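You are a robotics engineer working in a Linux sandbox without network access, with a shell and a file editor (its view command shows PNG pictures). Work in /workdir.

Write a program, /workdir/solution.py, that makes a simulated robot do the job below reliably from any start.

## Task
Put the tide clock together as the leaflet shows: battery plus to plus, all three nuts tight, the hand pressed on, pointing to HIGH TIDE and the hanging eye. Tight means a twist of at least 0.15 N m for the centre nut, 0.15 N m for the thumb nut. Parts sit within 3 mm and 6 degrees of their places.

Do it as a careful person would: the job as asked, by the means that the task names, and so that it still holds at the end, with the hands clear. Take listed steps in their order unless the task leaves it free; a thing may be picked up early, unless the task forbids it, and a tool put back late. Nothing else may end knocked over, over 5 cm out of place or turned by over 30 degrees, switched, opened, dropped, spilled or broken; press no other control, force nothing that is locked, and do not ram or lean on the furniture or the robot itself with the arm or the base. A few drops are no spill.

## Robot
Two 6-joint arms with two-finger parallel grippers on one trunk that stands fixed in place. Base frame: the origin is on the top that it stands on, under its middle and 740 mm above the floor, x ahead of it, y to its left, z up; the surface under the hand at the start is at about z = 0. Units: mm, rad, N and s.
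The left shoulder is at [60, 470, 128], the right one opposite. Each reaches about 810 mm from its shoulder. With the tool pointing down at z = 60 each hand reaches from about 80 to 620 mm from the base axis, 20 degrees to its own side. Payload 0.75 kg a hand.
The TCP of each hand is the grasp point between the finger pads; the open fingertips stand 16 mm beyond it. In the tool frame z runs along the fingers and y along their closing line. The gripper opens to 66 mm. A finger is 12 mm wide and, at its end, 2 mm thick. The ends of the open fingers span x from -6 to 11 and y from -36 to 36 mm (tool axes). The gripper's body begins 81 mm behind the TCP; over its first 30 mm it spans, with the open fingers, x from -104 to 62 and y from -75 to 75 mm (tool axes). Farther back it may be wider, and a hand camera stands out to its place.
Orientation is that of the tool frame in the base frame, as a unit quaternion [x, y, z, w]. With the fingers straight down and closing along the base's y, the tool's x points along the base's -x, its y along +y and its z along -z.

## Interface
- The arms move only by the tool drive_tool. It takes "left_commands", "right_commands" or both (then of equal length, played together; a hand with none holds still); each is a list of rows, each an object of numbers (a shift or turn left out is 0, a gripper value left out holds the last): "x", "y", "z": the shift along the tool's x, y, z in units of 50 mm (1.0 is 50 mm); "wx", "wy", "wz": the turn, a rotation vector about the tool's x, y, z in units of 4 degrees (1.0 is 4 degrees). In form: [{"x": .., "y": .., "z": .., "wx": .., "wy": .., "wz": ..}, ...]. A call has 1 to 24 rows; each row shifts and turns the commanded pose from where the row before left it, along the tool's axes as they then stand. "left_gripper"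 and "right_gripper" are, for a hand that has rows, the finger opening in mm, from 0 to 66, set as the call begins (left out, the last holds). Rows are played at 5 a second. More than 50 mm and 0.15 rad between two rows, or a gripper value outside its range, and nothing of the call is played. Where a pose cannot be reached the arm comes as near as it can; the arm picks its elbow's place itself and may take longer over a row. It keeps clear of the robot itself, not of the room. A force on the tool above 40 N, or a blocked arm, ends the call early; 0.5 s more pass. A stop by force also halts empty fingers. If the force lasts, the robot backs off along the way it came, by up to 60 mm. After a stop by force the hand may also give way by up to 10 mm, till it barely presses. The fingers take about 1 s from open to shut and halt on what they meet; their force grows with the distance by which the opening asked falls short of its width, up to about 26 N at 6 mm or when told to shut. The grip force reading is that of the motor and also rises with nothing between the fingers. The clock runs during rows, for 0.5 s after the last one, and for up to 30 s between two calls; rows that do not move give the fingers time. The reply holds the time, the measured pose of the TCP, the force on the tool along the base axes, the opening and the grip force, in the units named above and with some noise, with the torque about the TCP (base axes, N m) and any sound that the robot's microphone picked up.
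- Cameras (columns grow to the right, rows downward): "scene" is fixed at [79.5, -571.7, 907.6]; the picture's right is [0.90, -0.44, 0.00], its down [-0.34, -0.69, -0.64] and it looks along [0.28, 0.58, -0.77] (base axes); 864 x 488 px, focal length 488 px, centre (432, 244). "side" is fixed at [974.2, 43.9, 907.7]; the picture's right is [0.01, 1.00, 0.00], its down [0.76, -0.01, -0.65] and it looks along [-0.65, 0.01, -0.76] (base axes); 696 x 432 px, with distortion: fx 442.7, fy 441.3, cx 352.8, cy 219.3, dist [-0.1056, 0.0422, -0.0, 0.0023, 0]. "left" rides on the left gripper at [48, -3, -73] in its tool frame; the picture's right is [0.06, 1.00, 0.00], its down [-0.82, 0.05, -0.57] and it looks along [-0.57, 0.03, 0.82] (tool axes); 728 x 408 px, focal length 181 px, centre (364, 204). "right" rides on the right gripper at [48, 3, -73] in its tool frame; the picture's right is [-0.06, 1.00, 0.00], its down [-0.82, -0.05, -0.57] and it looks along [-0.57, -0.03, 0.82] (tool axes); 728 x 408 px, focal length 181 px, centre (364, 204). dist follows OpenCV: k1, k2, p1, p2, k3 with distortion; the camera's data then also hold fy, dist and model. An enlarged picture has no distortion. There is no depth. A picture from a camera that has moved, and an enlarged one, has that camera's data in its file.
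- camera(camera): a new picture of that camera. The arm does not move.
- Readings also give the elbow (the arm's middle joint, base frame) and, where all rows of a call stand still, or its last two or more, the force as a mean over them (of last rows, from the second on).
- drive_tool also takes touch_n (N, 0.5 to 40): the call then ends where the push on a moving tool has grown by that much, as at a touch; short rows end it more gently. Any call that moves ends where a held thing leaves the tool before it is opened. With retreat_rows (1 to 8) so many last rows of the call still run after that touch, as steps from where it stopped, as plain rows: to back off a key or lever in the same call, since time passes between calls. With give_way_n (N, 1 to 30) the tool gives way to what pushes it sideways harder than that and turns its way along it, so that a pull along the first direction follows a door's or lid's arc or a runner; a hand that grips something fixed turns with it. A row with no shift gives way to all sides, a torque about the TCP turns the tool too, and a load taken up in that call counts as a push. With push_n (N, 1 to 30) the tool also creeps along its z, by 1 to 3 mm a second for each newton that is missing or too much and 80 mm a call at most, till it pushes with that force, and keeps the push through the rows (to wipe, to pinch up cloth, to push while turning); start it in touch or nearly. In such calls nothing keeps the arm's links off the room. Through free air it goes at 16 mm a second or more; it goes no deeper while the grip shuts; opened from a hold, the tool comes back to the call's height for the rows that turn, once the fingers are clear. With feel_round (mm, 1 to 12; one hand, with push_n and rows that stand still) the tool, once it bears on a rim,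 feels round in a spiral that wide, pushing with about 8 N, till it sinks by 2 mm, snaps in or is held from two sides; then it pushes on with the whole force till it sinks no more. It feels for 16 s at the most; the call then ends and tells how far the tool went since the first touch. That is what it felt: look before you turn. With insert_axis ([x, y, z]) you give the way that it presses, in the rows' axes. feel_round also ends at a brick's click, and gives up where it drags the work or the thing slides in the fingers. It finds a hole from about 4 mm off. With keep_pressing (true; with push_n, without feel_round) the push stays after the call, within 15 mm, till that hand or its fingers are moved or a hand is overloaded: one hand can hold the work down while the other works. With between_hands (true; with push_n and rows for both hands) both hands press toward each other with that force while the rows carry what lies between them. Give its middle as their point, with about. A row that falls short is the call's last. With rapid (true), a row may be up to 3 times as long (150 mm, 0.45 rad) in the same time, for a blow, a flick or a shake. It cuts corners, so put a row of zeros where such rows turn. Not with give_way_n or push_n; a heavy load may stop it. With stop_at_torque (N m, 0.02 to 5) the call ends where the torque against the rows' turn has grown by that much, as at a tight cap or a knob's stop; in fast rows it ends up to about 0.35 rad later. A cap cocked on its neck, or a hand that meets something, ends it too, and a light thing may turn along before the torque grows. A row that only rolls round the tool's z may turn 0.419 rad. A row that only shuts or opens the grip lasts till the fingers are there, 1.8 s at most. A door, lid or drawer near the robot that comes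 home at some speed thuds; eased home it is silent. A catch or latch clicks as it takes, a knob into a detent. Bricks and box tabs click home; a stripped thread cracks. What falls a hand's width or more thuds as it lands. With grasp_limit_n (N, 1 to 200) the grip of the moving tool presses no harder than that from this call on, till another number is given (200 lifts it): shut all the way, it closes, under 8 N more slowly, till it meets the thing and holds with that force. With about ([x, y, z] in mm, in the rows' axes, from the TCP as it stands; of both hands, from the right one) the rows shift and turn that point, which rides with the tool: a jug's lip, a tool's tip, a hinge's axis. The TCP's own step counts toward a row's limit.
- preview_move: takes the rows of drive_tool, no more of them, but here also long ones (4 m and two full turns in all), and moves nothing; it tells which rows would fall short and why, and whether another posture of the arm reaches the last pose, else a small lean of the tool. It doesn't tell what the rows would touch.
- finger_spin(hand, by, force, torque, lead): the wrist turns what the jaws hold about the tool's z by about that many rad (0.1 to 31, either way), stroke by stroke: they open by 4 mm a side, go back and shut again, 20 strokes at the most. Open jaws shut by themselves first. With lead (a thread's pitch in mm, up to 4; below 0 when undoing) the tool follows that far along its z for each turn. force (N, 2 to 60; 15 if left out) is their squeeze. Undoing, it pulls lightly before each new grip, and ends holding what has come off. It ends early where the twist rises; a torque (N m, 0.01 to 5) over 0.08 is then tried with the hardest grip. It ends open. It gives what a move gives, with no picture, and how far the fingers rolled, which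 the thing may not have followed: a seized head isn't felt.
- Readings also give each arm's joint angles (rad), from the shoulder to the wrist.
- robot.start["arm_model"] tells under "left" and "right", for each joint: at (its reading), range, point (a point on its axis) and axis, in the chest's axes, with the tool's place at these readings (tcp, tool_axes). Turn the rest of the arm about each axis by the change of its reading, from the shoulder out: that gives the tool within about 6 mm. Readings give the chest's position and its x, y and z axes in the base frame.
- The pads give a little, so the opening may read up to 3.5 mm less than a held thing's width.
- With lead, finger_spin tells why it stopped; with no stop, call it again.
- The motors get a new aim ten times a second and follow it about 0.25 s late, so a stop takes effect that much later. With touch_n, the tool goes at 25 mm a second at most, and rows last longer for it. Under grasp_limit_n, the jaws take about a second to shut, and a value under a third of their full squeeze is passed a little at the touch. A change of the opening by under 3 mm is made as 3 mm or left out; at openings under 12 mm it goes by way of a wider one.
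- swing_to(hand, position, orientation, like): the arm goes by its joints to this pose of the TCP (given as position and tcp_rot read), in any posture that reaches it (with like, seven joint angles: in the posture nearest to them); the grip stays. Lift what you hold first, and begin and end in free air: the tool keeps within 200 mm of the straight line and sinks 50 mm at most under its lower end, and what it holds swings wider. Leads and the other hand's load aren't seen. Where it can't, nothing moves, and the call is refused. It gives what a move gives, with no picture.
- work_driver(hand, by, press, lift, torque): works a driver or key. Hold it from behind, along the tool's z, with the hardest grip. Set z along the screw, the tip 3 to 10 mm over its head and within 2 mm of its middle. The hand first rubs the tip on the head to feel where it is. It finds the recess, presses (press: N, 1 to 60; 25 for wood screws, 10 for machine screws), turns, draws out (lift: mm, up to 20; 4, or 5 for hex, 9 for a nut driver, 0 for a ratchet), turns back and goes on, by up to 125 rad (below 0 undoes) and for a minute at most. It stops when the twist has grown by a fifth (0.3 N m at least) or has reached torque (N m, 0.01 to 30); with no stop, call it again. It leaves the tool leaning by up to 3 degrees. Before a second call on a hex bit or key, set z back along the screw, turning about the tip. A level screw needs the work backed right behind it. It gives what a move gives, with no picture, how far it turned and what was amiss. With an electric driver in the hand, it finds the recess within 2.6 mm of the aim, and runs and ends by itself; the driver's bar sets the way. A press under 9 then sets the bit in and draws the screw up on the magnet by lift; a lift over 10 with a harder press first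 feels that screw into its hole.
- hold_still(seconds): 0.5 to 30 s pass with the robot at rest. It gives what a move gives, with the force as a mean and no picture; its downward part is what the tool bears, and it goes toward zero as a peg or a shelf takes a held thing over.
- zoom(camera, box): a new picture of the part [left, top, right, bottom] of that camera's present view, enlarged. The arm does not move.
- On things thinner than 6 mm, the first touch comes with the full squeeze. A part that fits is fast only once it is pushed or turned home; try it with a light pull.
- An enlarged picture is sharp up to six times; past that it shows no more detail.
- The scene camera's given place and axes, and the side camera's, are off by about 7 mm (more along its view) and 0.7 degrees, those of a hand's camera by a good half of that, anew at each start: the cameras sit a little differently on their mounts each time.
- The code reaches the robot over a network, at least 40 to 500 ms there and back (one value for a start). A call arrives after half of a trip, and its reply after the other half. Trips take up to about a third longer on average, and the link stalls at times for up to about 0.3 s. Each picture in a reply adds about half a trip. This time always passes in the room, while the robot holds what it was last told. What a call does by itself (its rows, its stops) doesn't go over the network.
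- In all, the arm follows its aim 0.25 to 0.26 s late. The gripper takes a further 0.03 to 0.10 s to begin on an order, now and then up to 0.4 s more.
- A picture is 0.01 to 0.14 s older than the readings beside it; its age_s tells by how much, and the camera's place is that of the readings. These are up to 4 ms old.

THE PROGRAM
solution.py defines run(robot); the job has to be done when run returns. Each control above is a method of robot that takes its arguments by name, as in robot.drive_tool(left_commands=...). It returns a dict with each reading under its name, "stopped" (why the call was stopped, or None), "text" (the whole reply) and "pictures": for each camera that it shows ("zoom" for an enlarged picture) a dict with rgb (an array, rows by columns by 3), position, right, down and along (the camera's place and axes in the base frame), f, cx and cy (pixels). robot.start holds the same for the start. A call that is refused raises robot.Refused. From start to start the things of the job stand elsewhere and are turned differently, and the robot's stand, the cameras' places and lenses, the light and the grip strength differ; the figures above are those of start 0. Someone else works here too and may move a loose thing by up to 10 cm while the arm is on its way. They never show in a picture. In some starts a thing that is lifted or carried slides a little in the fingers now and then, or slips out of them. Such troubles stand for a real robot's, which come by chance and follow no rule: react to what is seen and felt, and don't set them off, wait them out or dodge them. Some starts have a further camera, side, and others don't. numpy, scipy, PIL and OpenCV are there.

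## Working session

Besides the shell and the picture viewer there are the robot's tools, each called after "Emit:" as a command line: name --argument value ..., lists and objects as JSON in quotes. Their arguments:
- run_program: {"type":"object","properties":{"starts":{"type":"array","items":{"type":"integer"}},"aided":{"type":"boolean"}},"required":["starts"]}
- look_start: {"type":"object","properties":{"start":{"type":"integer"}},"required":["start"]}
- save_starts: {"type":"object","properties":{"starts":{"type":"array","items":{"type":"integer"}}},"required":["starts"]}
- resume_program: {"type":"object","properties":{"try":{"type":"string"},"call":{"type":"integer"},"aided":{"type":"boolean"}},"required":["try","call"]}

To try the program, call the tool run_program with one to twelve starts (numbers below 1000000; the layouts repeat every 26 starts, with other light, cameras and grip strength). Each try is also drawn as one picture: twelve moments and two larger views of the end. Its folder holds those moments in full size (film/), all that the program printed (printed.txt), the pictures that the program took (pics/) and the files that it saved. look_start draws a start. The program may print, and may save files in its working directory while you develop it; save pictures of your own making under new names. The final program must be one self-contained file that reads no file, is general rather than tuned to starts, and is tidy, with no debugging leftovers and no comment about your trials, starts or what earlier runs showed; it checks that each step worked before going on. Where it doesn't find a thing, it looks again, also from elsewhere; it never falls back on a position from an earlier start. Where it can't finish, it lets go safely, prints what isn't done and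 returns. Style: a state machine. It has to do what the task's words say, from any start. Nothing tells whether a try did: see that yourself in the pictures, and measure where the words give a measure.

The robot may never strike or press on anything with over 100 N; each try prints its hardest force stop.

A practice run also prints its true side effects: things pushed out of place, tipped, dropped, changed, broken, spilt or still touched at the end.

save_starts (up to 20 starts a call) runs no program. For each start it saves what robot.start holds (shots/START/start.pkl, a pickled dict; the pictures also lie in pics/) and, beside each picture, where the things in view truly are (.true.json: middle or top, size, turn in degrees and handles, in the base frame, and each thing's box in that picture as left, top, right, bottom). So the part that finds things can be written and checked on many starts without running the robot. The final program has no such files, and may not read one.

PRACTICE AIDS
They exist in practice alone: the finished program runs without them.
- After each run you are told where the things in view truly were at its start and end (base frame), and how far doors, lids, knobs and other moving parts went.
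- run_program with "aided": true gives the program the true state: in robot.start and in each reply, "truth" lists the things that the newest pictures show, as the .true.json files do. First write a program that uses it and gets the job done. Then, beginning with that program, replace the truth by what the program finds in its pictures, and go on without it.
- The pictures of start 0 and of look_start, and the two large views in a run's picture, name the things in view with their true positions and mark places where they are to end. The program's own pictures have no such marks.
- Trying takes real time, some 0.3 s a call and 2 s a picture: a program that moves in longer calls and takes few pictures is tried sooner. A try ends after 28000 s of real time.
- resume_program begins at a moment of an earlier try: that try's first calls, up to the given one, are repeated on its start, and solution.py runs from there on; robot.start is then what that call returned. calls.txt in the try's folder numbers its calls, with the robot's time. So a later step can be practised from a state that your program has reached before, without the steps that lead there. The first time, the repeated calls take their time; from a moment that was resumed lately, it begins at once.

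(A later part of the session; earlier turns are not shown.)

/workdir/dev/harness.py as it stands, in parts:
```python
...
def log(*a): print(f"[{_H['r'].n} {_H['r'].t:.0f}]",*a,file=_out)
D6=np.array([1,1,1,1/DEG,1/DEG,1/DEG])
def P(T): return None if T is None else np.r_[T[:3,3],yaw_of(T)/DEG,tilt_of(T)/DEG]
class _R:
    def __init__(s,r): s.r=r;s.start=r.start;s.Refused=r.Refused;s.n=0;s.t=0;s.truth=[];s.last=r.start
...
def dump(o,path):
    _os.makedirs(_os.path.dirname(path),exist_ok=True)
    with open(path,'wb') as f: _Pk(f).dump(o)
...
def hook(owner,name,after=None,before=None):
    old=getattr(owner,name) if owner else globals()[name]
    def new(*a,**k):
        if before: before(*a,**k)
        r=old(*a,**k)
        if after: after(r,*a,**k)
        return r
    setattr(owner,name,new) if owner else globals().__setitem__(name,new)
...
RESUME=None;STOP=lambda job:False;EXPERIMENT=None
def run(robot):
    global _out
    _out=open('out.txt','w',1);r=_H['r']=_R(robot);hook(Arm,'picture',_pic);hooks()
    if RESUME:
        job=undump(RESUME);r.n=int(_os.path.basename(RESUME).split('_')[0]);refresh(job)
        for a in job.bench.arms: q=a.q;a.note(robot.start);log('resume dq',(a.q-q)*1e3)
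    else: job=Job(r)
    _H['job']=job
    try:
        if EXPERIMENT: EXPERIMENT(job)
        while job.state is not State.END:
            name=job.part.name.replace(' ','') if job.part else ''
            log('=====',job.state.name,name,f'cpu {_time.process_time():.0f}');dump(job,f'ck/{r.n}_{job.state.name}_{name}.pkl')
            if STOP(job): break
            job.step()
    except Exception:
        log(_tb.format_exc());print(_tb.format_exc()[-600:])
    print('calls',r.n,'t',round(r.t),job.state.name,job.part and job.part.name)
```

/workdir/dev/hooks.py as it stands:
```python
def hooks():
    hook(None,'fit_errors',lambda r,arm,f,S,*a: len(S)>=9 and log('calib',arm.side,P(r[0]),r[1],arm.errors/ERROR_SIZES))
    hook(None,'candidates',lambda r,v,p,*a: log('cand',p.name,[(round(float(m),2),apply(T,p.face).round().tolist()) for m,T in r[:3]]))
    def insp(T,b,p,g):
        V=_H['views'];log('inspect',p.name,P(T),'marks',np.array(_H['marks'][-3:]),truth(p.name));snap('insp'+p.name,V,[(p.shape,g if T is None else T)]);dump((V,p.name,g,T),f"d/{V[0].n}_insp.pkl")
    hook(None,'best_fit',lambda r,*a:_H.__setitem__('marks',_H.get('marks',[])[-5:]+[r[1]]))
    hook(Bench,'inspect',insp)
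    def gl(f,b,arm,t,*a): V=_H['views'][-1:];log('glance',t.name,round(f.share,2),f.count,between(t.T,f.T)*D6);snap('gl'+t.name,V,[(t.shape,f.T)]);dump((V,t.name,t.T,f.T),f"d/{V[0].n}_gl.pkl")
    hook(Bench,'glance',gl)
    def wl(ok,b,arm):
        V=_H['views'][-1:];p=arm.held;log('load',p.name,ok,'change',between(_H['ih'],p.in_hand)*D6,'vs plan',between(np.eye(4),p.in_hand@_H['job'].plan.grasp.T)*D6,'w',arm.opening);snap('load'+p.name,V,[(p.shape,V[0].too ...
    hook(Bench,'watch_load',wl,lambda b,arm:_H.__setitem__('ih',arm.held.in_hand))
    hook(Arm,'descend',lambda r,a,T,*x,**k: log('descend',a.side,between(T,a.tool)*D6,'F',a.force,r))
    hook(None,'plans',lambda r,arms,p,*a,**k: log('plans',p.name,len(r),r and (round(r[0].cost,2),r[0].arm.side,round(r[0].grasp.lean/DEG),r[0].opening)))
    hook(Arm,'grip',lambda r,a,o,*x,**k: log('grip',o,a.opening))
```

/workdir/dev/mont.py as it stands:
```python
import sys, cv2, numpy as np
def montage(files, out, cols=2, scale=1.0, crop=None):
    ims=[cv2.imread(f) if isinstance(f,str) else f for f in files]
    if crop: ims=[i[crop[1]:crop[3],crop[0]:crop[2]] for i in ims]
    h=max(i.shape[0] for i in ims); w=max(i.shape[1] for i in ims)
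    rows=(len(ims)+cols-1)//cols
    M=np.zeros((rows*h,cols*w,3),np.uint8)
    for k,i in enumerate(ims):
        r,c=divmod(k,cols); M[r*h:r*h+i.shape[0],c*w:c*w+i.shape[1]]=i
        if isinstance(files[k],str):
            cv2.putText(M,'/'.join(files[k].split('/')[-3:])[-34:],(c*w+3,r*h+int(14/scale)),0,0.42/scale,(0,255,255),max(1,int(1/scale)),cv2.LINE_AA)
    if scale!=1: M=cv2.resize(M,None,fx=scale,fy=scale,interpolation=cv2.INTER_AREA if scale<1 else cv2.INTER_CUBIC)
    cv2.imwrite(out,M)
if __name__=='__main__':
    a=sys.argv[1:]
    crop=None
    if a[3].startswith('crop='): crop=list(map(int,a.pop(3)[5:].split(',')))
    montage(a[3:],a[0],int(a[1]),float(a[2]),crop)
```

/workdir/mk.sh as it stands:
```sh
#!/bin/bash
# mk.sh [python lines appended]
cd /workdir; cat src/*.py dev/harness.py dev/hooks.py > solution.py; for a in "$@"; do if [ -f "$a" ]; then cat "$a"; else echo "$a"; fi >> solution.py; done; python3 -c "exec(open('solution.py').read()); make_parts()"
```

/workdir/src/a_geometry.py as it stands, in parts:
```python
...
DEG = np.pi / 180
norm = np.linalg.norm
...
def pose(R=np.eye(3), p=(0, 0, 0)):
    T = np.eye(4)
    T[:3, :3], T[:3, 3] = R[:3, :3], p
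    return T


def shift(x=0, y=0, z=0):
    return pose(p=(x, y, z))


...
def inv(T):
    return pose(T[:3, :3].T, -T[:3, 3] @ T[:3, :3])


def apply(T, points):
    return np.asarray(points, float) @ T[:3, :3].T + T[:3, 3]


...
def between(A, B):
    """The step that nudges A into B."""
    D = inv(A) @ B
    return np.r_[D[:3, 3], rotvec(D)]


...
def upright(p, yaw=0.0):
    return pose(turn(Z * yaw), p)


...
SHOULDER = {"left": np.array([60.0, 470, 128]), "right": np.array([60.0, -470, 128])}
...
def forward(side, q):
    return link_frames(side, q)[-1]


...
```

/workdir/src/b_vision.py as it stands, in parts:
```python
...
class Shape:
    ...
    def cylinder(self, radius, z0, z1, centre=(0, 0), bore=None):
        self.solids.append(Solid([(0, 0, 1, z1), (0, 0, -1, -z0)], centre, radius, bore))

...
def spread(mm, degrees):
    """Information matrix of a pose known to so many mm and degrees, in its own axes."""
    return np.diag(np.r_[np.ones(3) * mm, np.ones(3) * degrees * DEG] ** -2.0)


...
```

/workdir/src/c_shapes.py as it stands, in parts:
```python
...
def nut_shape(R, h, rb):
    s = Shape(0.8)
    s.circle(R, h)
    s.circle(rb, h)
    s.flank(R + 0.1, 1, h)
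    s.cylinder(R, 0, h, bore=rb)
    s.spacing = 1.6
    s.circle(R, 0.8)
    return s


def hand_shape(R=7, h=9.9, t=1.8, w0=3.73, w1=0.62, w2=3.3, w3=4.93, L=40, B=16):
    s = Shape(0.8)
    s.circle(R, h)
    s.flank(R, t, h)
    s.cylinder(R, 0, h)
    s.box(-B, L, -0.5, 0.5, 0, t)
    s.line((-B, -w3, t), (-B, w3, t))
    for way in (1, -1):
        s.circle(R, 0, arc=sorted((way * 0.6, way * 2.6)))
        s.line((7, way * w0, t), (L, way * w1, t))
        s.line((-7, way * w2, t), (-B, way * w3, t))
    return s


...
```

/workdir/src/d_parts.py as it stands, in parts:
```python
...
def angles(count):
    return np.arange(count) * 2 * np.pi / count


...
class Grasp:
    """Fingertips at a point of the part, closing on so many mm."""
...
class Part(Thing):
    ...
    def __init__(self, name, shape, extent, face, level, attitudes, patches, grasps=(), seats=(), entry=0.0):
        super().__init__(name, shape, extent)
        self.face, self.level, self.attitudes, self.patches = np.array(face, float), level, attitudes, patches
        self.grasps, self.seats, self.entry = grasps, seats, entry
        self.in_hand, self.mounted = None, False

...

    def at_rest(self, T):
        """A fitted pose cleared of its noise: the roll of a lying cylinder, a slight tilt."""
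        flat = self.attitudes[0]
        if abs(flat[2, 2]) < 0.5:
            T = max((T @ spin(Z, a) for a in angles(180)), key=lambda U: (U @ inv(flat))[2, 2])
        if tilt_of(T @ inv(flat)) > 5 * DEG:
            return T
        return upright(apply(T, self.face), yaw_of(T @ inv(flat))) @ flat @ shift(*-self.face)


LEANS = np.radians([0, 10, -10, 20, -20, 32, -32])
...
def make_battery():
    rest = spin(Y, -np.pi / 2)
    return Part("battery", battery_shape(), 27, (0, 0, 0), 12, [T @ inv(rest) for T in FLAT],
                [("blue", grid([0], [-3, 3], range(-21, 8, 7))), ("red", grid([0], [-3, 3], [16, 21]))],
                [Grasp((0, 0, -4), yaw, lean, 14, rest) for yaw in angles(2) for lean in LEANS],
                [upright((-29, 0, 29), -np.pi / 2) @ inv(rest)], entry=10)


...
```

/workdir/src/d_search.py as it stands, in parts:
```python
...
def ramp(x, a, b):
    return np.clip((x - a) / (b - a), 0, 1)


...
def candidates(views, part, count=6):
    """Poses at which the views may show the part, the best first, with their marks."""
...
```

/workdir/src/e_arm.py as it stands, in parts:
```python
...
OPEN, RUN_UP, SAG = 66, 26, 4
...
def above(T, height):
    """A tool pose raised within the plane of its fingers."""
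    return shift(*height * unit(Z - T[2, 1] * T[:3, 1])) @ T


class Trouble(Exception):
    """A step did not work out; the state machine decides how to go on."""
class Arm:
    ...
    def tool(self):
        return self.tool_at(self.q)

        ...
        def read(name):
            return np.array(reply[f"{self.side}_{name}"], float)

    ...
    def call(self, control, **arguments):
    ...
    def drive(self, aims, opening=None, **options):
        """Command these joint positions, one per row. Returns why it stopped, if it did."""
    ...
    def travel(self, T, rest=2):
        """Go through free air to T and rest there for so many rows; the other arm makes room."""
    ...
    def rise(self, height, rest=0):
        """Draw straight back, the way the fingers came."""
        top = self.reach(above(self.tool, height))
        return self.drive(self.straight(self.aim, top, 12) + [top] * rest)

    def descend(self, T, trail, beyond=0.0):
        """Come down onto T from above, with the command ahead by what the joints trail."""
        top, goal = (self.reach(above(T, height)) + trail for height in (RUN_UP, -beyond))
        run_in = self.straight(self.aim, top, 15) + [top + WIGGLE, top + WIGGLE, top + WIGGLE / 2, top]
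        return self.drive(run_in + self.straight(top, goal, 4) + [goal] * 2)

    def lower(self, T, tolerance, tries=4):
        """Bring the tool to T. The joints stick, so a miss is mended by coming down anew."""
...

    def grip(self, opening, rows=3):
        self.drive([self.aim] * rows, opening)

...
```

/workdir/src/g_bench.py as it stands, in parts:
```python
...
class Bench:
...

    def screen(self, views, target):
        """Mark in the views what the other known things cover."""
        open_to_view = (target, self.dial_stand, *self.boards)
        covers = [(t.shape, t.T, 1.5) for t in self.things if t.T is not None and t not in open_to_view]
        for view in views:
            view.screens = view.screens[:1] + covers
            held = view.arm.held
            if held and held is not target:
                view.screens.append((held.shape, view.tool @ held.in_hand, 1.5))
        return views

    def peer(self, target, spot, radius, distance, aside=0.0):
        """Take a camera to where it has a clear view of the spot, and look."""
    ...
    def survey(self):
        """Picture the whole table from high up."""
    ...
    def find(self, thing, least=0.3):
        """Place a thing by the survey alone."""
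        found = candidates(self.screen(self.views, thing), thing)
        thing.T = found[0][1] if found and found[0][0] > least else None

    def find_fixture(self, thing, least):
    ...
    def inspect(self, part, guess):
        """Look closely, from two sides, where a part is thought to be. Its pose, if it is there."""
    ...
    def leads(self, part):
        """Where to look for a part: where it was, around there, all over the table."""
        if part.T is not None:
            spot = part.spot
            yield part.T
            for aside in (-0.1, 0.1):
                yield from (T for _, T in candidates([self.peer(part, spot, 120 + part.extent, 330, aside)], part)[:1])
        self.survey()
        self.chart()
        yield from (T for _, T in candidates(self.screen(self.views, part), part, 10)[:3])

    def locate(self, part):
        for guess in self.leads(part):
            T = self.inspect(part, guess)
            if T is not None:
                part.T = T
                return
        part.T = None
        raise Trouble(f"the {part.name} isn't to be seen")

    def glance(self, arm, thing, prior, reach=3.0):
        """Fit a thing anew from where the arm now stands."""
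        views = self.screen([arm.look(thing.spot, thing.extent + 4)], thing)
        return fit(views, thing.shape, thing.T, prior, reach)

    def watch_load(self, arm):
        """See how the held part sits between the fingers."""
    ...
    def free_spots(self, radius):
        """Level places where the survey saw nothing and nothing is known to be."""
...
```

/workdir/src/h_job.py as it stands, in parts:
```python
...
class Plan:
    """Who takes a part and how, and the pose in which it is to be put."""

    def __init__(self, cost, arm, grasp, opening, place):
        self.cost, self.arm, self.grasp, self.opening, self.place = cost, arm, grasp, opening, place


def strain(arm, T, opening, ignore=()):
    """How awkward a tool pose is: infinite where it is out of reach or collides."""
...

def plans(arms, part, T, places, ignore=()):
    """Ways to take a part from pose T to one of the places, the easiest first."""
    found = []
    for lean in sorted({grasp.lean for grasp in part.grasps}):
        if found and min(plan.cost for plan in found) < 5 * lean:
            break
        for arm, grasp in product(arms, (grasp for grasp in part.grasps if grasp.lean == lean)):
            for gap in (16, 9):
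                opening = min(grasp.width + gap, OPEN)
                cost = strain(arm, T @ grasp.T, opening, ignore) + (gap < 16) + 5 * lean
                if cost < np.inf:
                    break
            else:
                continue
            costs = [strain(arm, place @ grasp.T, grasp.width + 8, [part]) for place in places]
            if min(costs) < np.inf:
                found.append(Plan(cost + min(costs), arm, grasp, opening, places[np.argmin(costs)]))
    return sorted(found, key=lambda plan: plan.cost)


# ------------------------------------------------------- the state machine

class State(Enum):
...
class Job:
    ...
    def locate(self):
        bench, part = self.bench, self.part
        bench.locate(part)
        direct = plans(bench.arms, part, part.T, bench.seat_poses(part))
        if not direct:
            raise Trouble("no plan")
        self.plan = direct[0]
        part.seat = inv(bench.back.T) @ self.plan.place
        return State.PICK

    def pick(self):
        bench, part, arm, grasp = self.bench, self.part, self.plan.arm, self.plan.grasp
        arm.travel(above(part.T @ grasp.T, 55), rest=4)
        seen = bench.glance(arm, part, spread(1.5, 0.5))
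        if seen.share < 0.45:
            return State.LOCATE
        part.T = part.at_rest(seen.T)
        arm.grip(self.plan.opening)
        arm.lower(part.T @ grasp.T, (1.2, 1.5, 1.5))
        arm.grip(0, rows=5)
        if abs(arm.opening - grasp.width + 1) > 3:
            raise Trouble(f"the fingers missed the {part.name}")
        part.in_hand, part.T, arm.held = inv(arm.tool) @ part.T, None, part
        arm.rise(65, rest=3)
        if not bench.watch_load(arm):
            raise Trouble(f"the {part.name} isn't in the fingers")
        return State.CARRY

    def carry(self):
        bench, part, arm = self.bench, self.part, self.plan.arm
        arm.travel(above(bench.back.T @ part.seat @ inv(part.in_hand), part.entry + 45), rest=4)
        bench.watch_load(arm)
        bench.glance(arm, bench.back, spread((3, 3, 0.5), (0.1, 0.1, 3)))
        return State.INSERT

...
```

```bash
cd /workdir; cut -c1-230 runs/013_start0/out.txt; echo; tail -n 12 runs/013_start2/out.txt | cut -c1-230; python3 dev/mont.py tmp/m.png 3 0.62 runs/013_start0/o/*.jpg $(ls runs/013_start2/o/*.jpg | tail -2)
```

```text
[0 0] ===== SURVEY  cpu 0
[2 2]    < drive_tool {"left joints allow a turn about the tool's z of": [2.967, -2.967]}
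[4 5]    < drive_tool {"right joints allow a turn about the tool's z of": [2.967, -2.967]}
[5 8]    < drive_tool {"right joints allow a turn about the tool's z of": [2.269, -3.665]}
[7 11]    < drive_tool {"right joints allow a turn about the tool's z of": [2.094, -3.84]}
[9 14]    < drive_tool {"right joints allow a turn about the tool's z of": [1.571, -4.363]}
[11 17]    < drive_tool {"right joints allow a turn about the tool's z of": [2.967, -2.967]}
[12 18]    < drive_tool {"right joints allow a turn about the tool's z of": [2.967, -2.967]}
[13 20]    < drive_tool {"left joints allow a turn about the tool's z of": [2.967, -2.967]}
[14 25]    < drive_tool {"left joints allow a turn about the tool's z of": [0.349, -5.585]}
[15 27]    < drive_tool {"left joints allow a turn about the tool's z of": [0.349, -5.76]}
[17 33]    < drive_tool {"left joints allow a turn about the tool's z of": [3.142, -2.967]}
[18 34]    < drive_tool {"left joints allow a turn about the tool's z of": [3.142, -2.793]}
[20 37]    < drive_tool {"left joints allow a turn about the tool's z of": [3.142, -2.793]}
[22 41]    < drive_tool {"left joints allow a turn about the tool's z of": [3.84, -2.269]}
[24 44]    < drive_tool {"left joints allow a turn about the tool's z of": [4.014, -1.92]}
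[26 50]    < drive_tool {"left joints allow a turn about the tool's z of": [1.396, -4.538]}
[27 51]    < drive_tool {"left joints allow a turn about the tool's z of": [1.047, -4.887]}
[29 57]    < drive_tool {"left joints allow a turn about the tool's z of": [2.793, -3.142]}
[30 59]    < drive_tool {"left joints allow a turn about the tool's z of": [2.967, -2.967]}
[30 59] cand leaflet [(0.82, [497.0, 103.0, -0.0]), (0.49, [202.0, 419.0, -0.0]), (0.46, [196.0, 364.0, 0.0])]
[30 59] cand back [(0.74, [334.0, 100.0, 21.0])]
[30 59] ===== CALIBRATE  cpu 5
[31 66]    < drive_tool {"left joints allow a turn about the tool's z of": [2.967, -3.142]}
[34 72]    < drive_tool {"left joints allow a turn about the tool's z of": [1.396, -4.538]}
[36 78]    < drive_tool {"left joints allow a turn about the tool's z of": [4.363, -1.571]}
[38 83]    < drive_tool {"left joints allow a turn about the tool's z of": [2.443, -3.491]}
[40 90]    < drive_tool {"left joints allow a turn about the tool's z of": [5.061, -1.047]}
[42 97]    < drive_tool {"left joints allow a turn about the tool's z of": [1.92, -4.189]}
[43 100]    < drive_tool {"left joints allow a turn about the tool's z of": [0.698, -5.236]}
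[45 107]    < drive_tool {"left joints allow a turn about the tool's z of": [3.84, -2.269]}
[46 112]    < drive_tool {"left joints allow a turn about the tool's z of": [5.76, -0.175]}
[48 119]    < drive_tool {"left joints allow a turn about the tool's z of": [3.665, -2.443]}
[49 120]    < drive_tool {"left joints allow a turn about the tool's z of": [3.665, -2.443]}
[51 127]    < drive_tool {"left joints allow a turn about the tool's z of": [0.349, -5.76]}
[52 129]    < drive_tool {"left joints allow a turn about the tool's z of": [0.175, -5.76]}
[53 129] calib left [339.88 103.44   0.     2.37   0.  ] [1.23 5.06 4.2  1.22 0.96 4.73 4.97 1.63 1.99] [-0.    0.   -0.37  1.33 -0.69 -0.01  0.56  0.32 -0.3  -0.33  0.46  0.36  0.29 -0.42 -0.31  0.41]
[54 136]    < drive_tool {"left joints allow a turn about the tool's z of": [2.443, -3.491]}
[55 137]    < drive_tool {"left joints allow a turn about the tool's z of": [2.967, -2.967]}
[56 142]    < drive_tool {"right joints allow a turn about the tool's z of": [3.491, -2.618]}
[59 148]    < drive_tool {"right joints allow a turn about the tool's z of": [2.094, -3.84]}
[61 152]    < drive_tool {"right joints allow a turn about the tool's z of": [1.745, -4.189]}
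[63 158]    < drive_tool {"right joints allow a turn about the tool's z of": [4.363, -1.571]}
[65 163]    < drive_tool {"right joints allow a turn about the tool's z of": [3.316, -2.618]}
[67 168]    < drive_tool {"right joints allow a turn about the tool's z of": [2.094, -3.84]}
[69 172]    < drive_tool {"right joints allow a turn about the tool's z of": [2.269, -3.84]}
[71 178]    < drive_tool {"right joints allow a turn about the tool's z of": [4.189, -1.745]}
[73 181]    < drive_tool {"right joints allow a turn about the tool's z of": [4.014, -2.094]}
[74 181] calib right [339.88 103.44   0.     2.37   0.  ] [1.42 1.05 0.66 0.33 2.09 0.92 0.46 1.17 0.95] [-0.14  0.6   0.57 -1.1  -0.51  0.83  0.96 -0.46 -1.25  0.51 -0.17 -0.29  0.45 -1.45 -1.78 -1.25]
[74 181] cand leaflet [(0.84, [504.0, 110.0, -1.0]), (0.48, [207.0, 419.0, -0.0]), (0.46, [207.0, 371.0, -0.0])]
[74 181] cand board [(0.88, [338.0, 362.0, 7.0]), (0.86, [328.0, -187.0, 8.0]), (0.4, [337.0, 413.0, 6.0])]
[74 181] cand rim [(0.92, [365.0, -148.0, 47.0])]
[74 181] cand movement [(0.68, [256.0, 510.0, 23.0]), (0.16, [240.0, 484.0, 26.0]), (0.15, [346.0, -56.0, 26.0])]
[74 181] cand dial [(0.98, [387.0, 342.0, 24.0])]
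[74 181] cand hand [(0.9, [517.0, 489.0, 7.0])]
[74 181] cand battery [(0.73, [352.0, 269.0, 11.0])]
[74 181] cand centre nut [(0.85, [361.0, -56.0, 14.0]), (0.76, [186.0, -158.0, 16.0]), (0.28, [273.0, 727.0, 12.0])]
[74 181] cand thumb nut [(0.95, [362.0, -53.0, 17.0]), (0.91, [203.0, -306.0, 17.0]), (0.9, [186.0, -158.0, 16.0])]
[74 181] cand thumb nut [(0.91, [203.0, -306.0, 17.0]), (0.9, [186.0, -158.0, 16.0]), (0.34, [409.0, -521.0, 16.0])]
[74 181] ===== CHOOSE  cpu 44
[74 181] ===== LOCATE battery cpu 44
[75 208]    < drive_tool {"right joints allow a turn about the tool's z of": [2.967, -2.967]}
[76 211]    < drive_tool {"left joints allow a turn about the tool's z of": [2.793, -3.142]}
[78 214]    < drive_tool {"left joints allow a turn about the tool's z of": [2.443, -3.491]}
[79 214] inspect battery [350.27 266.19  15.52  17.58  90.  ] marks [0.72 0.6  0.76] [([348.0, 264.0, 15.0], 18.0, [50.0, 14.0, 14.0])]
[79 214] plans battery 2 (np.float64(0.5), 'left', 0, 30)
[79 214] ===== PICK battery cpu 46
[80 220]    < drive_tool {"left joints allow a turn about the tool's z of": [3.84, -2.094]}
[81 220] glance battery 0.63 120 [ 0.95 -0.19  0.24 -0.56  0.11 -0.  ]
[82 223]    < drive_tool {"left joints allow a turn about the tool's z of": [3.84, -2.094]}
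[82 223] grip 30 30.0
[83 226]    < drive_tool {"left joints allow a turn about the tool's z of": [3.84, -2.094]}
[83 226] descend left [-0.13  1.17 -2.83 -0.17  0.42 -0.03] F [ 0.4 -0.6  1.7] None
[84 230]    < drive_tool {"left joints allow a turn about the tool's z of": [3.84, -2.094]}
[84 230] descend left [ 1.78 -0.87  0.45 -0.04 -0.2   0.13] F [ 1.3 -0.4  1.7] None
[85 234]    < drive_tool {"left joints allow a turn about the tool's z of": [3.84, -2.094]}
[85 234] descend left [-1.95 -0.71 -0.98 -0.29 -0.15  0.11] F [ 0.8 -0.5  1.5] None
[86 238]    < drive_tool {"left joints allow a turn about the tool's z of": [3.84, -2.094]}
[86 238] descend left [ 0.5   0.52 -0.55  0.15  0.06 -0.12] F [-0.4  0.2  1.6] None
[87 240]    < drive_tool {"left joints allow a turn about the tool's z of": [3.84, -2.094]}
[87 240] grip 0 12.8
[88 243]    < drive_tool {"left joints allow a turn about the tool's z of": [3.84, -2.094]}
[89 243] load battery True change [-0.42  0.12 -0.16 -0.11  0.84 -0.01] vs plan [-0.45  0.04 -0.33 -0.27  0.87  0.  ] w 12.8
[89 243] ===== CARRY battery cpu 46
[90 248]    < drive_tool {'stopped': 'stopped in row 22 (left hand): the held thing left the tool; the commanded pose is now the measured one', "left joints allow a turn about the tool's z of": [2.443, -3.491], 'stopped in row 22 
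[90 248] ===== RECOVER battery cpu 46

[86 253] glance battery 0.21 39 [ 0.16 -0.33  0.1   0.04  0.01 -0.  ]
[86 253] ===== LOCATE battery cpu 49
[87 258]    < drive_tool {"left joints allow a turn about the tool's z of": [2.793, -3.142]}
[89 261]    < drive_tool {"left joints allow a turn about the tool's z of": [3.142, -2.967]}
[90 261] inspect battery None marks [0.08 0.16 0.09] [([415.0, 289.0, 15.0], 169.0, [50.0, 14.0, 14.0])]
[91 266]    < drive_tool {"left joints allow a turn about the tool's z of": [2.793, -3.142]}
[92 266] cand battery [(0.28, [411.0, 278.0, 11.0])]
[93 270]    < drive_tool {"left joints allow a turn about the tool's z of": [3.491, -2.618]}
[95 273]    < drive_tool {"left joints allow a turn about the tool's z of": [3.142, -2.967]}
[96 273] inspect battery [406.35 284.72  14.18 169.04  90.  ] marks [0.71 0.72 0.63] [([415.0, 289.0, 15.0], 169.0, [50.0, 14.0, 14.0])]
[96 273] plans battery 0 []
[96 273] ===== RECOVER battery cpu 54
```

View /workdir/tmp/m.png

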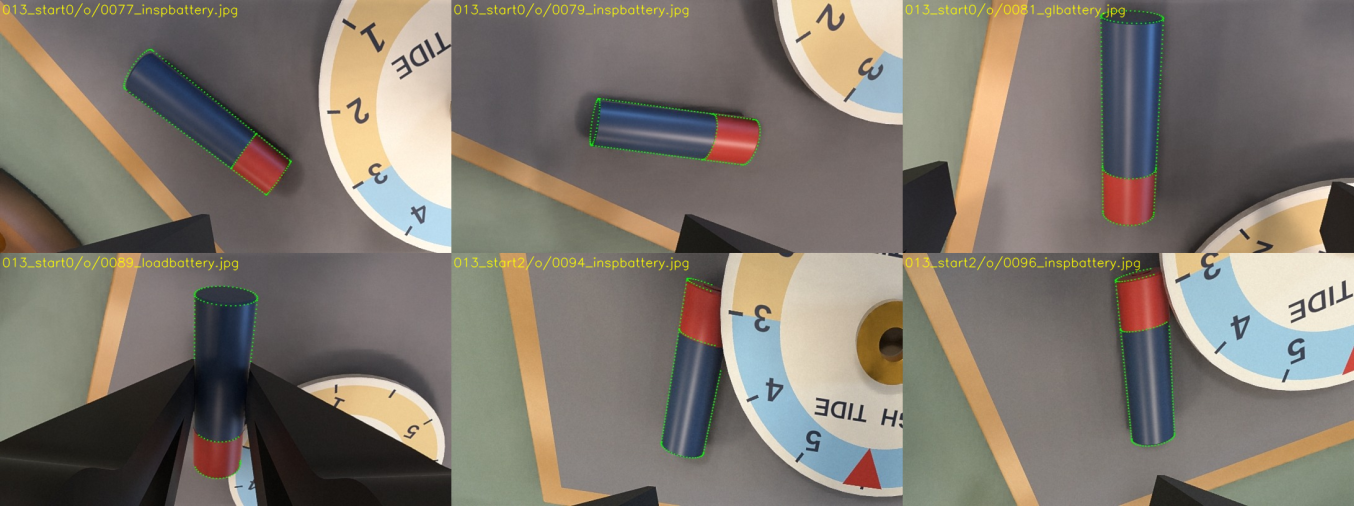

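```bash
cd /workdir; grep -h "stopped" runs/013_start0/out.txt | cut -c200-700; python3 - <<'E'
def sub(p,a,b):
    s=open(p).read();assert a in s,(p,a);open(p,'w').write(s.replace(a,b))
def cut(p,a,b,new):
    s=open(p).read();i=s.index(a);j=s.index(b,i) if b else len(s);open(p,'w').write(s[:i]+new+s[j:])
open('dev/ed.py','w').write('''def sub(p,a,b):
    s=open(p).read();assert a in s,(p,a);open(p,'w').write(s.replace(a,b))
def cut(p,a,b,new):
    s=open(p).read();i=s.index(a);j=s.index(b,i) if b else len(s);open(p,'w').write(s[:i]+new+s[j:])
GEO,VIS,SHP,PAR,SEA,ARM,CAL,BEN,JOB=('src/'+n+'.py' for n in 'a_geometry b_vision c_shapes d_parts d_search e_arm f_calib g_bench h_job'.split())
''')
exec(open('dev/ed.py').read())
sub('dev/harness.py',"and b}","and b and 'joints allow' not in a and not a.startswith('stopped in')}")
sub(SHP,"s.cylinder(R, 0, h, bore=rb)","s.cylinder(R, 0, h)")
sub(PAR,"[Grasp((0, 0, -4), yaw, lean, 14, rest) for yaw in angles(2) for lean in LEANS]","[Grasp((x, 0, -4), yaw, lean, 14, rest) for x in (0, -18, 18) for yaw in angles(2) for lean in LEANS]")
sub(PAR,"self.in_hand, self.mounted = None, False","self.in_hand, self.seat, self.mounted = None, None, False\n        self.is_nut = name.endswith(\"nut\")")
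sub(PAR,'''    def at_rest(self''','''    def lying(self, spot, yaw):
        """The part's pose when it lies flat on the ground at a spot."""
        T = self.attitudes[0] @ shift(*-self.face)
        return upright(spot - apply(T, self.shape.points)[:, 2].min() * Z, yaw) @ T

    def at_rest(self''')
sub(BEN,'''        open_to_view = (target, self.dial_stand, *self.boards)
''','''        open_to_view = (target, self.dial_stand, *self.boards, *self.lookalikes(target))
''')
sub(BEN,'''    def screen(''','''    def lookalikes(self, part):
        """The other loose nuts: from afar one may be taken for another."""
        nuts = [nut for nut in self.parts if nut.is_nut and not nut.mounted]
        return [nut for nut in nuts if part in nuts and nut is not part and nut.T is not None]

    def screen(''')
sub(BEN,'''        found = candidates(self.screen(self.views, thing), thing)
        thing.T = found[0][1] if found and found[0][0] > least else None
''','''        thing.T = next((T for mark, T in candidates(self.screen(self.views, thing), thing, 6 + 6 * thing.is_nut)
                        if mark > least and not self.claims(thing, T)), None)

    def claims(self, part, T):
        """The lookalikes that are thought to lie at this pose."""
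        return [nut for nut in self.lookalikes(part) if norm((nut.spot - apply(T, part.face))[:2]) < 18]
''')
cut(BEN,"        if part.T is not None:\n            spot = part.spot","        self.survey()",'''        if part.T is not None:
            yield part.T
            for aside in (-0.1, 0.1):
                view = self.peer(part, part.spot, 120 + part.extent, 330, aside)
                yield from (T for mark, T in candidates([view], part)[:2] if mark > 0.2)
        yield from (nut.T for nut in self.lookalikes(part))
''')
sub(BEN,'''                part.T = T
                return''','''                for nut in self.claims(part, T):
                    nut.T = part.T
                part.T = T
                return''')
sub(ARM,'''    def grip(''','''    def press(self, force, rows=5, seek=None):
        """Push straight down with so many N, feeling round for a hole `seek` mm wide."""
        options = {"insert_axis": (-forward(self.side, self.aim)[:3, :3].T @ self.base[2, :3]).tolist()}
        if seek:
            options["feel_round"] = seek
        return self.drive([self.aim] * rows, push_n=force, **options)

    def grip(''')
cut(JOB,"def plans(","# ------------------------------------------------------- the state",'''def best_plan(arms, part, T, places, most_lean=np.inf):
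    """The easiest way to take a part from pose T to one of the places, if there is one."""
    best, known = Plan(np.inf), {}

    def strain_at(arm, tool, opening):
        key = (arm.side, *tool.round(2).ravel())
        if key not in known:
            known[key] = strain(arm, tool, opening, [part])
        return known[key]

    for grasp, arm, gap in product(sorted(part.grasps, key=lambda grasp: grasp.lean), arms, (16, 9)):
        cost, opening = 5 * grasp.lean + (gap < 16), min(grasp.width + gap, OPEN)
        if cost < best.cost and grasp.lean <= most_lean:
            cost += strain(arm, T @ grasp.T, opening)
            if cost < best.cost:
                costs = [cost + strain_at(arm, place @ grasp.T, grasp.width + 8) for place in places]
                if min(costs) < best.cost:
                    best = Plan(min(costs), arm, grasp, opening, places[np.argmin(costs)])
    return best


def mounting_plan(bench, part, T):
    """Nuts are turned by the wrist, so they have to be held square."""
    return best_plan(bench.arms, part, T, [bench.back.T @ seat for seat in part.seats], 0 if part.is_nut else np.inf)


def relay_plan(bench, part):
    """A way to lay the part on a free spot from which it is easily mounted."""
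    spots = bench.free_spots(part.extent + 14)
    ends = (part.spot, apply(bench.back.T @ part.seats[0], part.face))
    shoulders = [min(SHOULDER.values(), key=lambda shoulder: norm(shoulder - end)) for end in ends]
    stretch = np.max([np.abs(norm((spots - shoulder)[:, :2], axis=1) - 350) for shoulder in shoulders], axis=0)
    rank = np.maximum(stretch, 90) + 0.05 * norm(spots - part.spot, axis=1) + 60 * ramp(norm(spots, axis=1), 190, 90)
    best = Plan(np.inf)
    for _ in range(min(8, len(spots))):
        spot = spots[rank.argmin()]
        rank[norm(spots - spot, axis=1) < 30] += 1000
        places = [part.lying(spot, yaw) for yaw in angles(8)]
        costs = np.array([mounting_plan(bench, part, T).cost for T in places[:1 if part.is_nut else 8]])
        if costs.min() < best.cost:
            easy = [T for T, cost in zip(places, np.resize(costs, 8)) if cost < costs.min() + 0.5]
            plan = best_plan(bench.arms, part, part.T, easy)
            plan.cost += costs.min()
            best = min(best, plan, key=lambda plan: plan.cost)
    return best


''')
sub(JOB,"def __init__(self, cost, arm, grasp, opening, place):","def __init__(self, cost, arm=None, grasp=None, opening=None, place=None):")
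cut(JOB,"        direct = plans(","    def pick",'''        self.plan = mounting_plan(bench, part, part.T)
        part.seat = None
        if self.plan.cost < 5:
            part.seat = inv(bench.back.T) @ self.plan.place
        else:
            self.plan = relay_plan(bench, part)
        if self.plan.arm is None:
            raise Trouble(f"neither hand can get at the {part.name}")
        return State.PICK

''')
sub(JOB,'''        return State.CARRY
''','''        return State.RELAY if part.seat is None else State.CARRY

    def relay(self):
        part, arm = self.part, self.plan.arm
        arm.travel(above(self.plan.place @ inv(part.in_hand), 45), rest=3)
        self.bench.watch_load(arm)
        arm.descend(self.plan.place @ inv(part.in_hand), 0)
        self.let_go()
        return State.LOCATE

    def let_go(self):
        part, arm = self.part, self.plan.arm
        part.T, arm.held = arm.tool @ part.in_hand, None
        arm.grip(self.plan.grasp.width + 9)
        arm.rise(60)
''')
cut(JOB,"        bench.glance(arm, bench.back","def run(",'''        back = bench.back
        back.T = back.at_rest(bench.glance(arm, back, spread((3, 3, 0.5), (0.1, 0.1, 3))).T)
        return State.INSERT

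    def insert(self):
        bench, part, arm = self.bench, self.part, self.plan.arm
        goal = bench.back.T @ part.seat @ inv(part.in_hand)
        arm.lower(above(goal, part.entry + 4), (0.7, 0.7, 2.5))
        arm.press(25 if part.name in ("battery", "hand") else 8, seek=3)
        if part.is_nut:
            arm.call("finger_spin", hand=arm.side, by=31, force=15, torque=0.25, lead=1)
            arm.aim, arm.adrift = arm.q, True
        self.let_go()
        return State.CHECK

    def check(self):
        bench, part = self.bench, self.part
        self.plan.arm.grip(OPEN)
        bench.inspect(part, bench.back.T @ part.seat)
        part.T, part.mounted = bench.back.T @ part.seat, True
        return State.CHOOSE

    def recover(self):
        return State.END

    def finish(self):
        return State.END


''')
cut('dev/hooks.py',"    hook(None,'plans'","    hook(Arm,'grip'",'''    hook(Job,'locate',lambda r,j: log('plan',j.part.name,'relay' if j.part.seat is None else 'direct',round(float(j.plan.cost),2),j.plan.arm.side,'lean',round(j.plan.grasp.lean/DEG),j.plan.opening,P(j.plan.place)))
    def off(a):
        p=a.held;return between(_H['job'].bench.back.T@pose(p=p.seat[:3,3]),a.tool@p.in_hand@pose(p.seat.T))*D6 if p and p.seat is not None else P(a.tool)
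    _H['off']=off
    hook(Arm,'press',lambda r,a,*x,**k: log('press',x,k,'off',off(a),'F',a.force,'w',a.opening))
    hook(Arm,'call',lambda r,a,c,**k: c=='finger_spin' and log('spin',k,'off',off(a),'F',a.force,r[a.side+'_moment'],'w',a.opening))
''')
sub('dev/hooks.py',"len(S)>=9 and log(","len(S)>=9 and not dump((arm.side,f,S,r[0],arm.errors),f'd/calib_{arm.side}.pkl') and log(")
E
./mk.sh
```

```text
3, -3.491], 'stopped in row 22 (left hand)': 'the held thing left the tool; the commanded pose is now the measured one'}
```

Emit:
run_program --starts '[1,2,3,4]' --aided true

```text
start 1: the program ran to its end; ended at 638 s after 240 calls; force stops 0; side effects: none; picture: runs/014_start1/film.png
truly, at the start (base frame, mm): tide clock back middle [265.0, 37.0, 35.0], turned -91.0 degrees; clock movement middle [318.0, 473.0, 31.0], turned -133.0 degrees; tide dial middle [343.0, 306.0, 26.0], turned -92.0 degrees; porthole rim middle [325.0, -165.0, 27.0], turned 146.0 degrees; battery middle [114.0, 243.0, 7.0], turned -57.0 degrees; centre nut middle [41.0, -72.0, 6.0], turned -162.0 degrees; clock hand middle [344.0, 195.0, 14.0], turned 97.0 degrees; thumb nut middle [90.0, -157.0, 7.0], turned -13.0 degrees; thumb nut middle [159.0, -167.0, 15.0], turned -91.0 degrees; movement board middle [294.0, 328.0, 10.0], turned -92.0 degrees; porthole board middle [285.0, -210.0, 4.0], turned -90.0 degrees; toy piano key C5 middle [782.0, -449.0, 119.0], slid to -0.0 (shut 0.0, open 8.0); toy piano key C5 sharp middle [796.0, -408.0, 125.0], slid to -0.0 (shut 0.0, open 8.0); toy piano key D5 middle [810.0, -449.0, 119.0], slid to -0.0 (shut 0.0, open 8.0); tide clock leaflet middle [550.0, 50.0, 133.0], turned -90.0 degrees; toy piano key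 D5 sharp middle [824.0, -408.0, 125.0], slid to -0.0 (shut 0.0, open 8.0)
truly, at the end (base frame, mm): tide clock back middle [279.0, 42.0, 35.0], turned -90.0 degrees; clock movement middle [280.0, 42.0, 43.0], turned -90.0 degrees; tide dial middle [176.0, 1.0, 17.0], turned -78.0 degrees; porthole rim middle [325.0, -165.0, 27.0], turned 146.0 degrees; battery middle [242.0, 42.0, 29.0], turned -90.0 degrees; centre nut middle [258.0, -8.0, 24.0], turned -143.0 degrees; clock hand middle [270.0, 34.0, 44.0], turned -89.0 degrees; thumb nut middle [90.0, -157.0, 7.0], turned -13.0 degrees; thumb nut middle [159.0, -167.0, 15.0], turned -91.0 degrees; porthole board middle [285.0, -210.0, 4.0], turned -90.0 degrees; movement board middle [294.0, 328.0, 10.0], turned -92.0 degrees; tide clock leaflet middle [550.0, 50.0, 133.0], turned -90.0 degrees
truly, parts that move: toy piano key C5 slides from 0 (shut) to 8 (open) mm: -0 at the start, -0 to -0 on the way, -0 at the end; toy piano key C5 sharp slides from 0 (shut) to 8 (open) mm: -0 at the start, -0 to -0 on the way, -0 at the end; toy piano key D5 slides from 0 (shut) to 8 (open) mm: -0 at the start, -0 to -0 on the way, -0 at the end; toy piano key D5 sharp slides from 0 (shut) to 8 (open) mm: -0 at the start, -0 to -0 on the way, -0 at the end
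LOCATE: neither hand can get at the rim
calls 240 t 638 END rim

start 2: the program ran to its end; ended at 670 s after 222 calls; force stops 0; side effects: none; picture: runs/014_start2/film.png
truly, at the start (base frame, mm): tide clock back middle [305.0, 100.0, 35.0], turned -90.0 degrees; clock movement middle [279.0, 454.0, 33.0], turned 38.0 degrees; tide dial middle [394.0, 346.0, 26.0], turned -91.0 degrees; porthole rim middle [300.0, -214.0, 27.0], turned -12.0 degrees; battery middle [320.0, 263.0, 15.0], turned 41.0 degrees; centre nut middle [300.0, -39.0, 14.0], turned -64.0 degrees; clock hand middle [459.0, 414.0, 14.0], turned -63.0 degrees; thumb nut middle [532.0, -161.0, 7.0], turned -109.0 degrees; thumb nut middle [476.0, -155.0, 9.0], turned -35.0 degrees; porthole board middle [335.0, -160.0, 4.0], turned -90.0 degrees; movement board middle [344.0, 367.0, 10.0], turned -91.0 degrees; tide clock leaflet middle [600.0, 100.0, 133.0], turned -90.0 degrees
truly, at the end (base frame, mm): tide clock back middle [305.0, 106.0, 35.0], turned -91.0 degrees; clock movement middle [306.0, 107.0, 43.0], turned -91.0 degrees; tide dial middle [298.0, 107.0, 44.0], turned -91.0 degrees; porthole rim middle [300.0, -214.0, 27.0], turned -12.0 degrees; battery middle [268.0, 107.0, 29.0], turned -91.0 degrees; centre nut middle [297.0, 107.0, 60.0], turned 131.0 degrees; clock hand middle [308.0, 101.0, 71.0], turned -120.0 degrees; thumb nut middle [532.0, -161.0, 7.0], turned -109.0 degrees; thumb nut middle [476.0, -155.0, 9.0], turned -35.0 degrees; porthole board middle [335.0, -160.0, 4.0], turned -90.0 degrees; movement board middle [344.0, 367.0, 10.0], turned -91.0 degrees; tide clock leaflet middle [600.0, 100.0, 133.0], turned -90.0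 degrees
LOCATE: neither hand can get at the rim
calls 222 t 669 END rim

start 3: the program ran to its end; ended at 383 s after 151 calls; force stops 0; side effects: none; picture: runs/014_start3/film.png
truly, at the start (base frame, mm): tide clock back middle [337.0, 134.0, 35.0], turned -96.0 degrees; clock movement middle [348.0, 537.0, 31.0], turned -27.0 degrees; tide dial middle [386.0, 370.0, 26.0], turned -90.0 degrees; porthole rim middle [352.0, -218.0, 27.0], turned 2.0 degrees; battery middle [196.0, 308.0, 13.0], turned -168.0 degrees; centre nut middle [318.0, 8.0, 6.0], turned -72.0 degrees; clock hand middle [253.0, 504.0, 14.0], turned 97.0 degrees; thumb nut middle [181.0, -161.0, 10.0], turned 48.0 degrees; thumb nut middle [557.0, -147.0, 7.0], turned -78.0 degrees; movement board middle [336.0, 390.0, 10.0], turned -90.0 degrees; porthole board middle [321.0, -173.0, 4.0], turned -88.0 degrees; tide clock leaflet middle [596.0, 111.0, 133.0], turned -93.0 degrees
truly, at the end (base frame, mm): tide clock back middle [338.0, 134.0, 35.0], turned -96.0 degrees; clock movement middle [348.0, 538.0, 31.0], turned -27.0 degrees; tide dial middle [386.0, 370.0, 26.0], turned -90.0 degrees; porthole rim middle [352.0, -218.0, 27.0], turned 2.0 degrees; battery middle [302.0, 138.0, 29.0], turned -96.0 degrees; centre nut middle [318.0, 8.0, 6.0], turned -72.0 degrees; clock hand middle [253.0, 504.0, 14.0], turned 97.0 degrees; thumb nut middle [181.0, -161.0, 10.0], turned 48.0 degrees; thumb nut middle [557.0, -147.0, 7.0], turned -78.0 degrees; movement board middle [336.0, 390.0, 10.0], turned -90.0 degrees; porthole board middle [321.0, -173.0, 4.0], turned -88.0 degrees; tide clock leaflet middle [596.0, 111.0, 133.0], turned -93.0 degrees
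LOCATE: the movement isn't to be seen
calls 151 t 382 END movement

start 4: the program ran to its end; ended at 437 s after 181 calls; force stops 0; side effects: none; picture: runs/014_start4/film.png
truly, at the start (base frame, mm): tide clock back middle [305.0, 100.0, 35.0], turned -90.0 degrees; clock movement middle [250.0, 478.0, 33.0], turned -122.0 degrees; tide dial middle [385.0, 340.0, 26.0], turned -90.0 degrees; porthole rim middle [338.0, -205.0, 27.0], turned 25.0 degrees; battery middle [321.0, 257.0, 15.0], turned 150.0 degrees; centre nut middle [327.0, -26.0, 10.0], turned -18.0 degrees; clock hand middle [397.0, 482.0, 14.0], turned -80.0 degrees; thumb nut middle [465.0, 38.0, 7.0], turned 34.0 degrees; thumb nut middle [55.0, -108.0, 7.0], turned -140.0 degrees; movement board middle [335.0, 360.0, 10.0], turned -90.0 degrees; porthole board middle [298.0, -165.0, 4.0], turned -93.0 degrees; tide clock leaflet middle [595.0, 75.0, 133.0], turned -90.0 degrees; toy piano key C5 middle [832.0, -399.0, 119.0], slid to -0.0 (shut 0.0, open 8.0)
truly, at the end (base frame, mm): tide clock back middle [310.0, 106.0, 35.0], turned -89.0 degrees; clock movement middle [311.0, 107.0, 43.0], turned -89.0 degrees; tide dial middle [302.0, 107.0, 44.0], turned -91.0 degrees; porthole rim middle [338.0, -205.0, 27.0], turned 25.0 degrees; battery middle [273.0, 106.0, 29.0], turned -89.0 degrees; centre nut middle [327.0, -26.0, 10.0], turned -18.0 degrees; clock hand middle [397.0, 482.0, 14.0], turned -80.0 degrees; thumb nut middle [465.0, 38.0, 7.0], turned 34.0 degrees; thumb nut middle [55.0, -108.0, 7.0], turned -140.0 degrees; porthole board middle [298.0, -165.0, 4.0], turned -93.0 degrees; tide clock leaflet middle [595.0, 75.0, 133.0], turned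 -90.0 degrees; movement board middle [335.0, 360.0, 10.0], turned -90.0 degrees
truly, parts that move: toy piano key C5 slides from 0 (shut) to 8 (open) mm: -0 at the start, -0 to -0 on the way, -0 at the end
LOCATE: neither hand can get at the centre nut
calls 181 t 436 END centre nut
```

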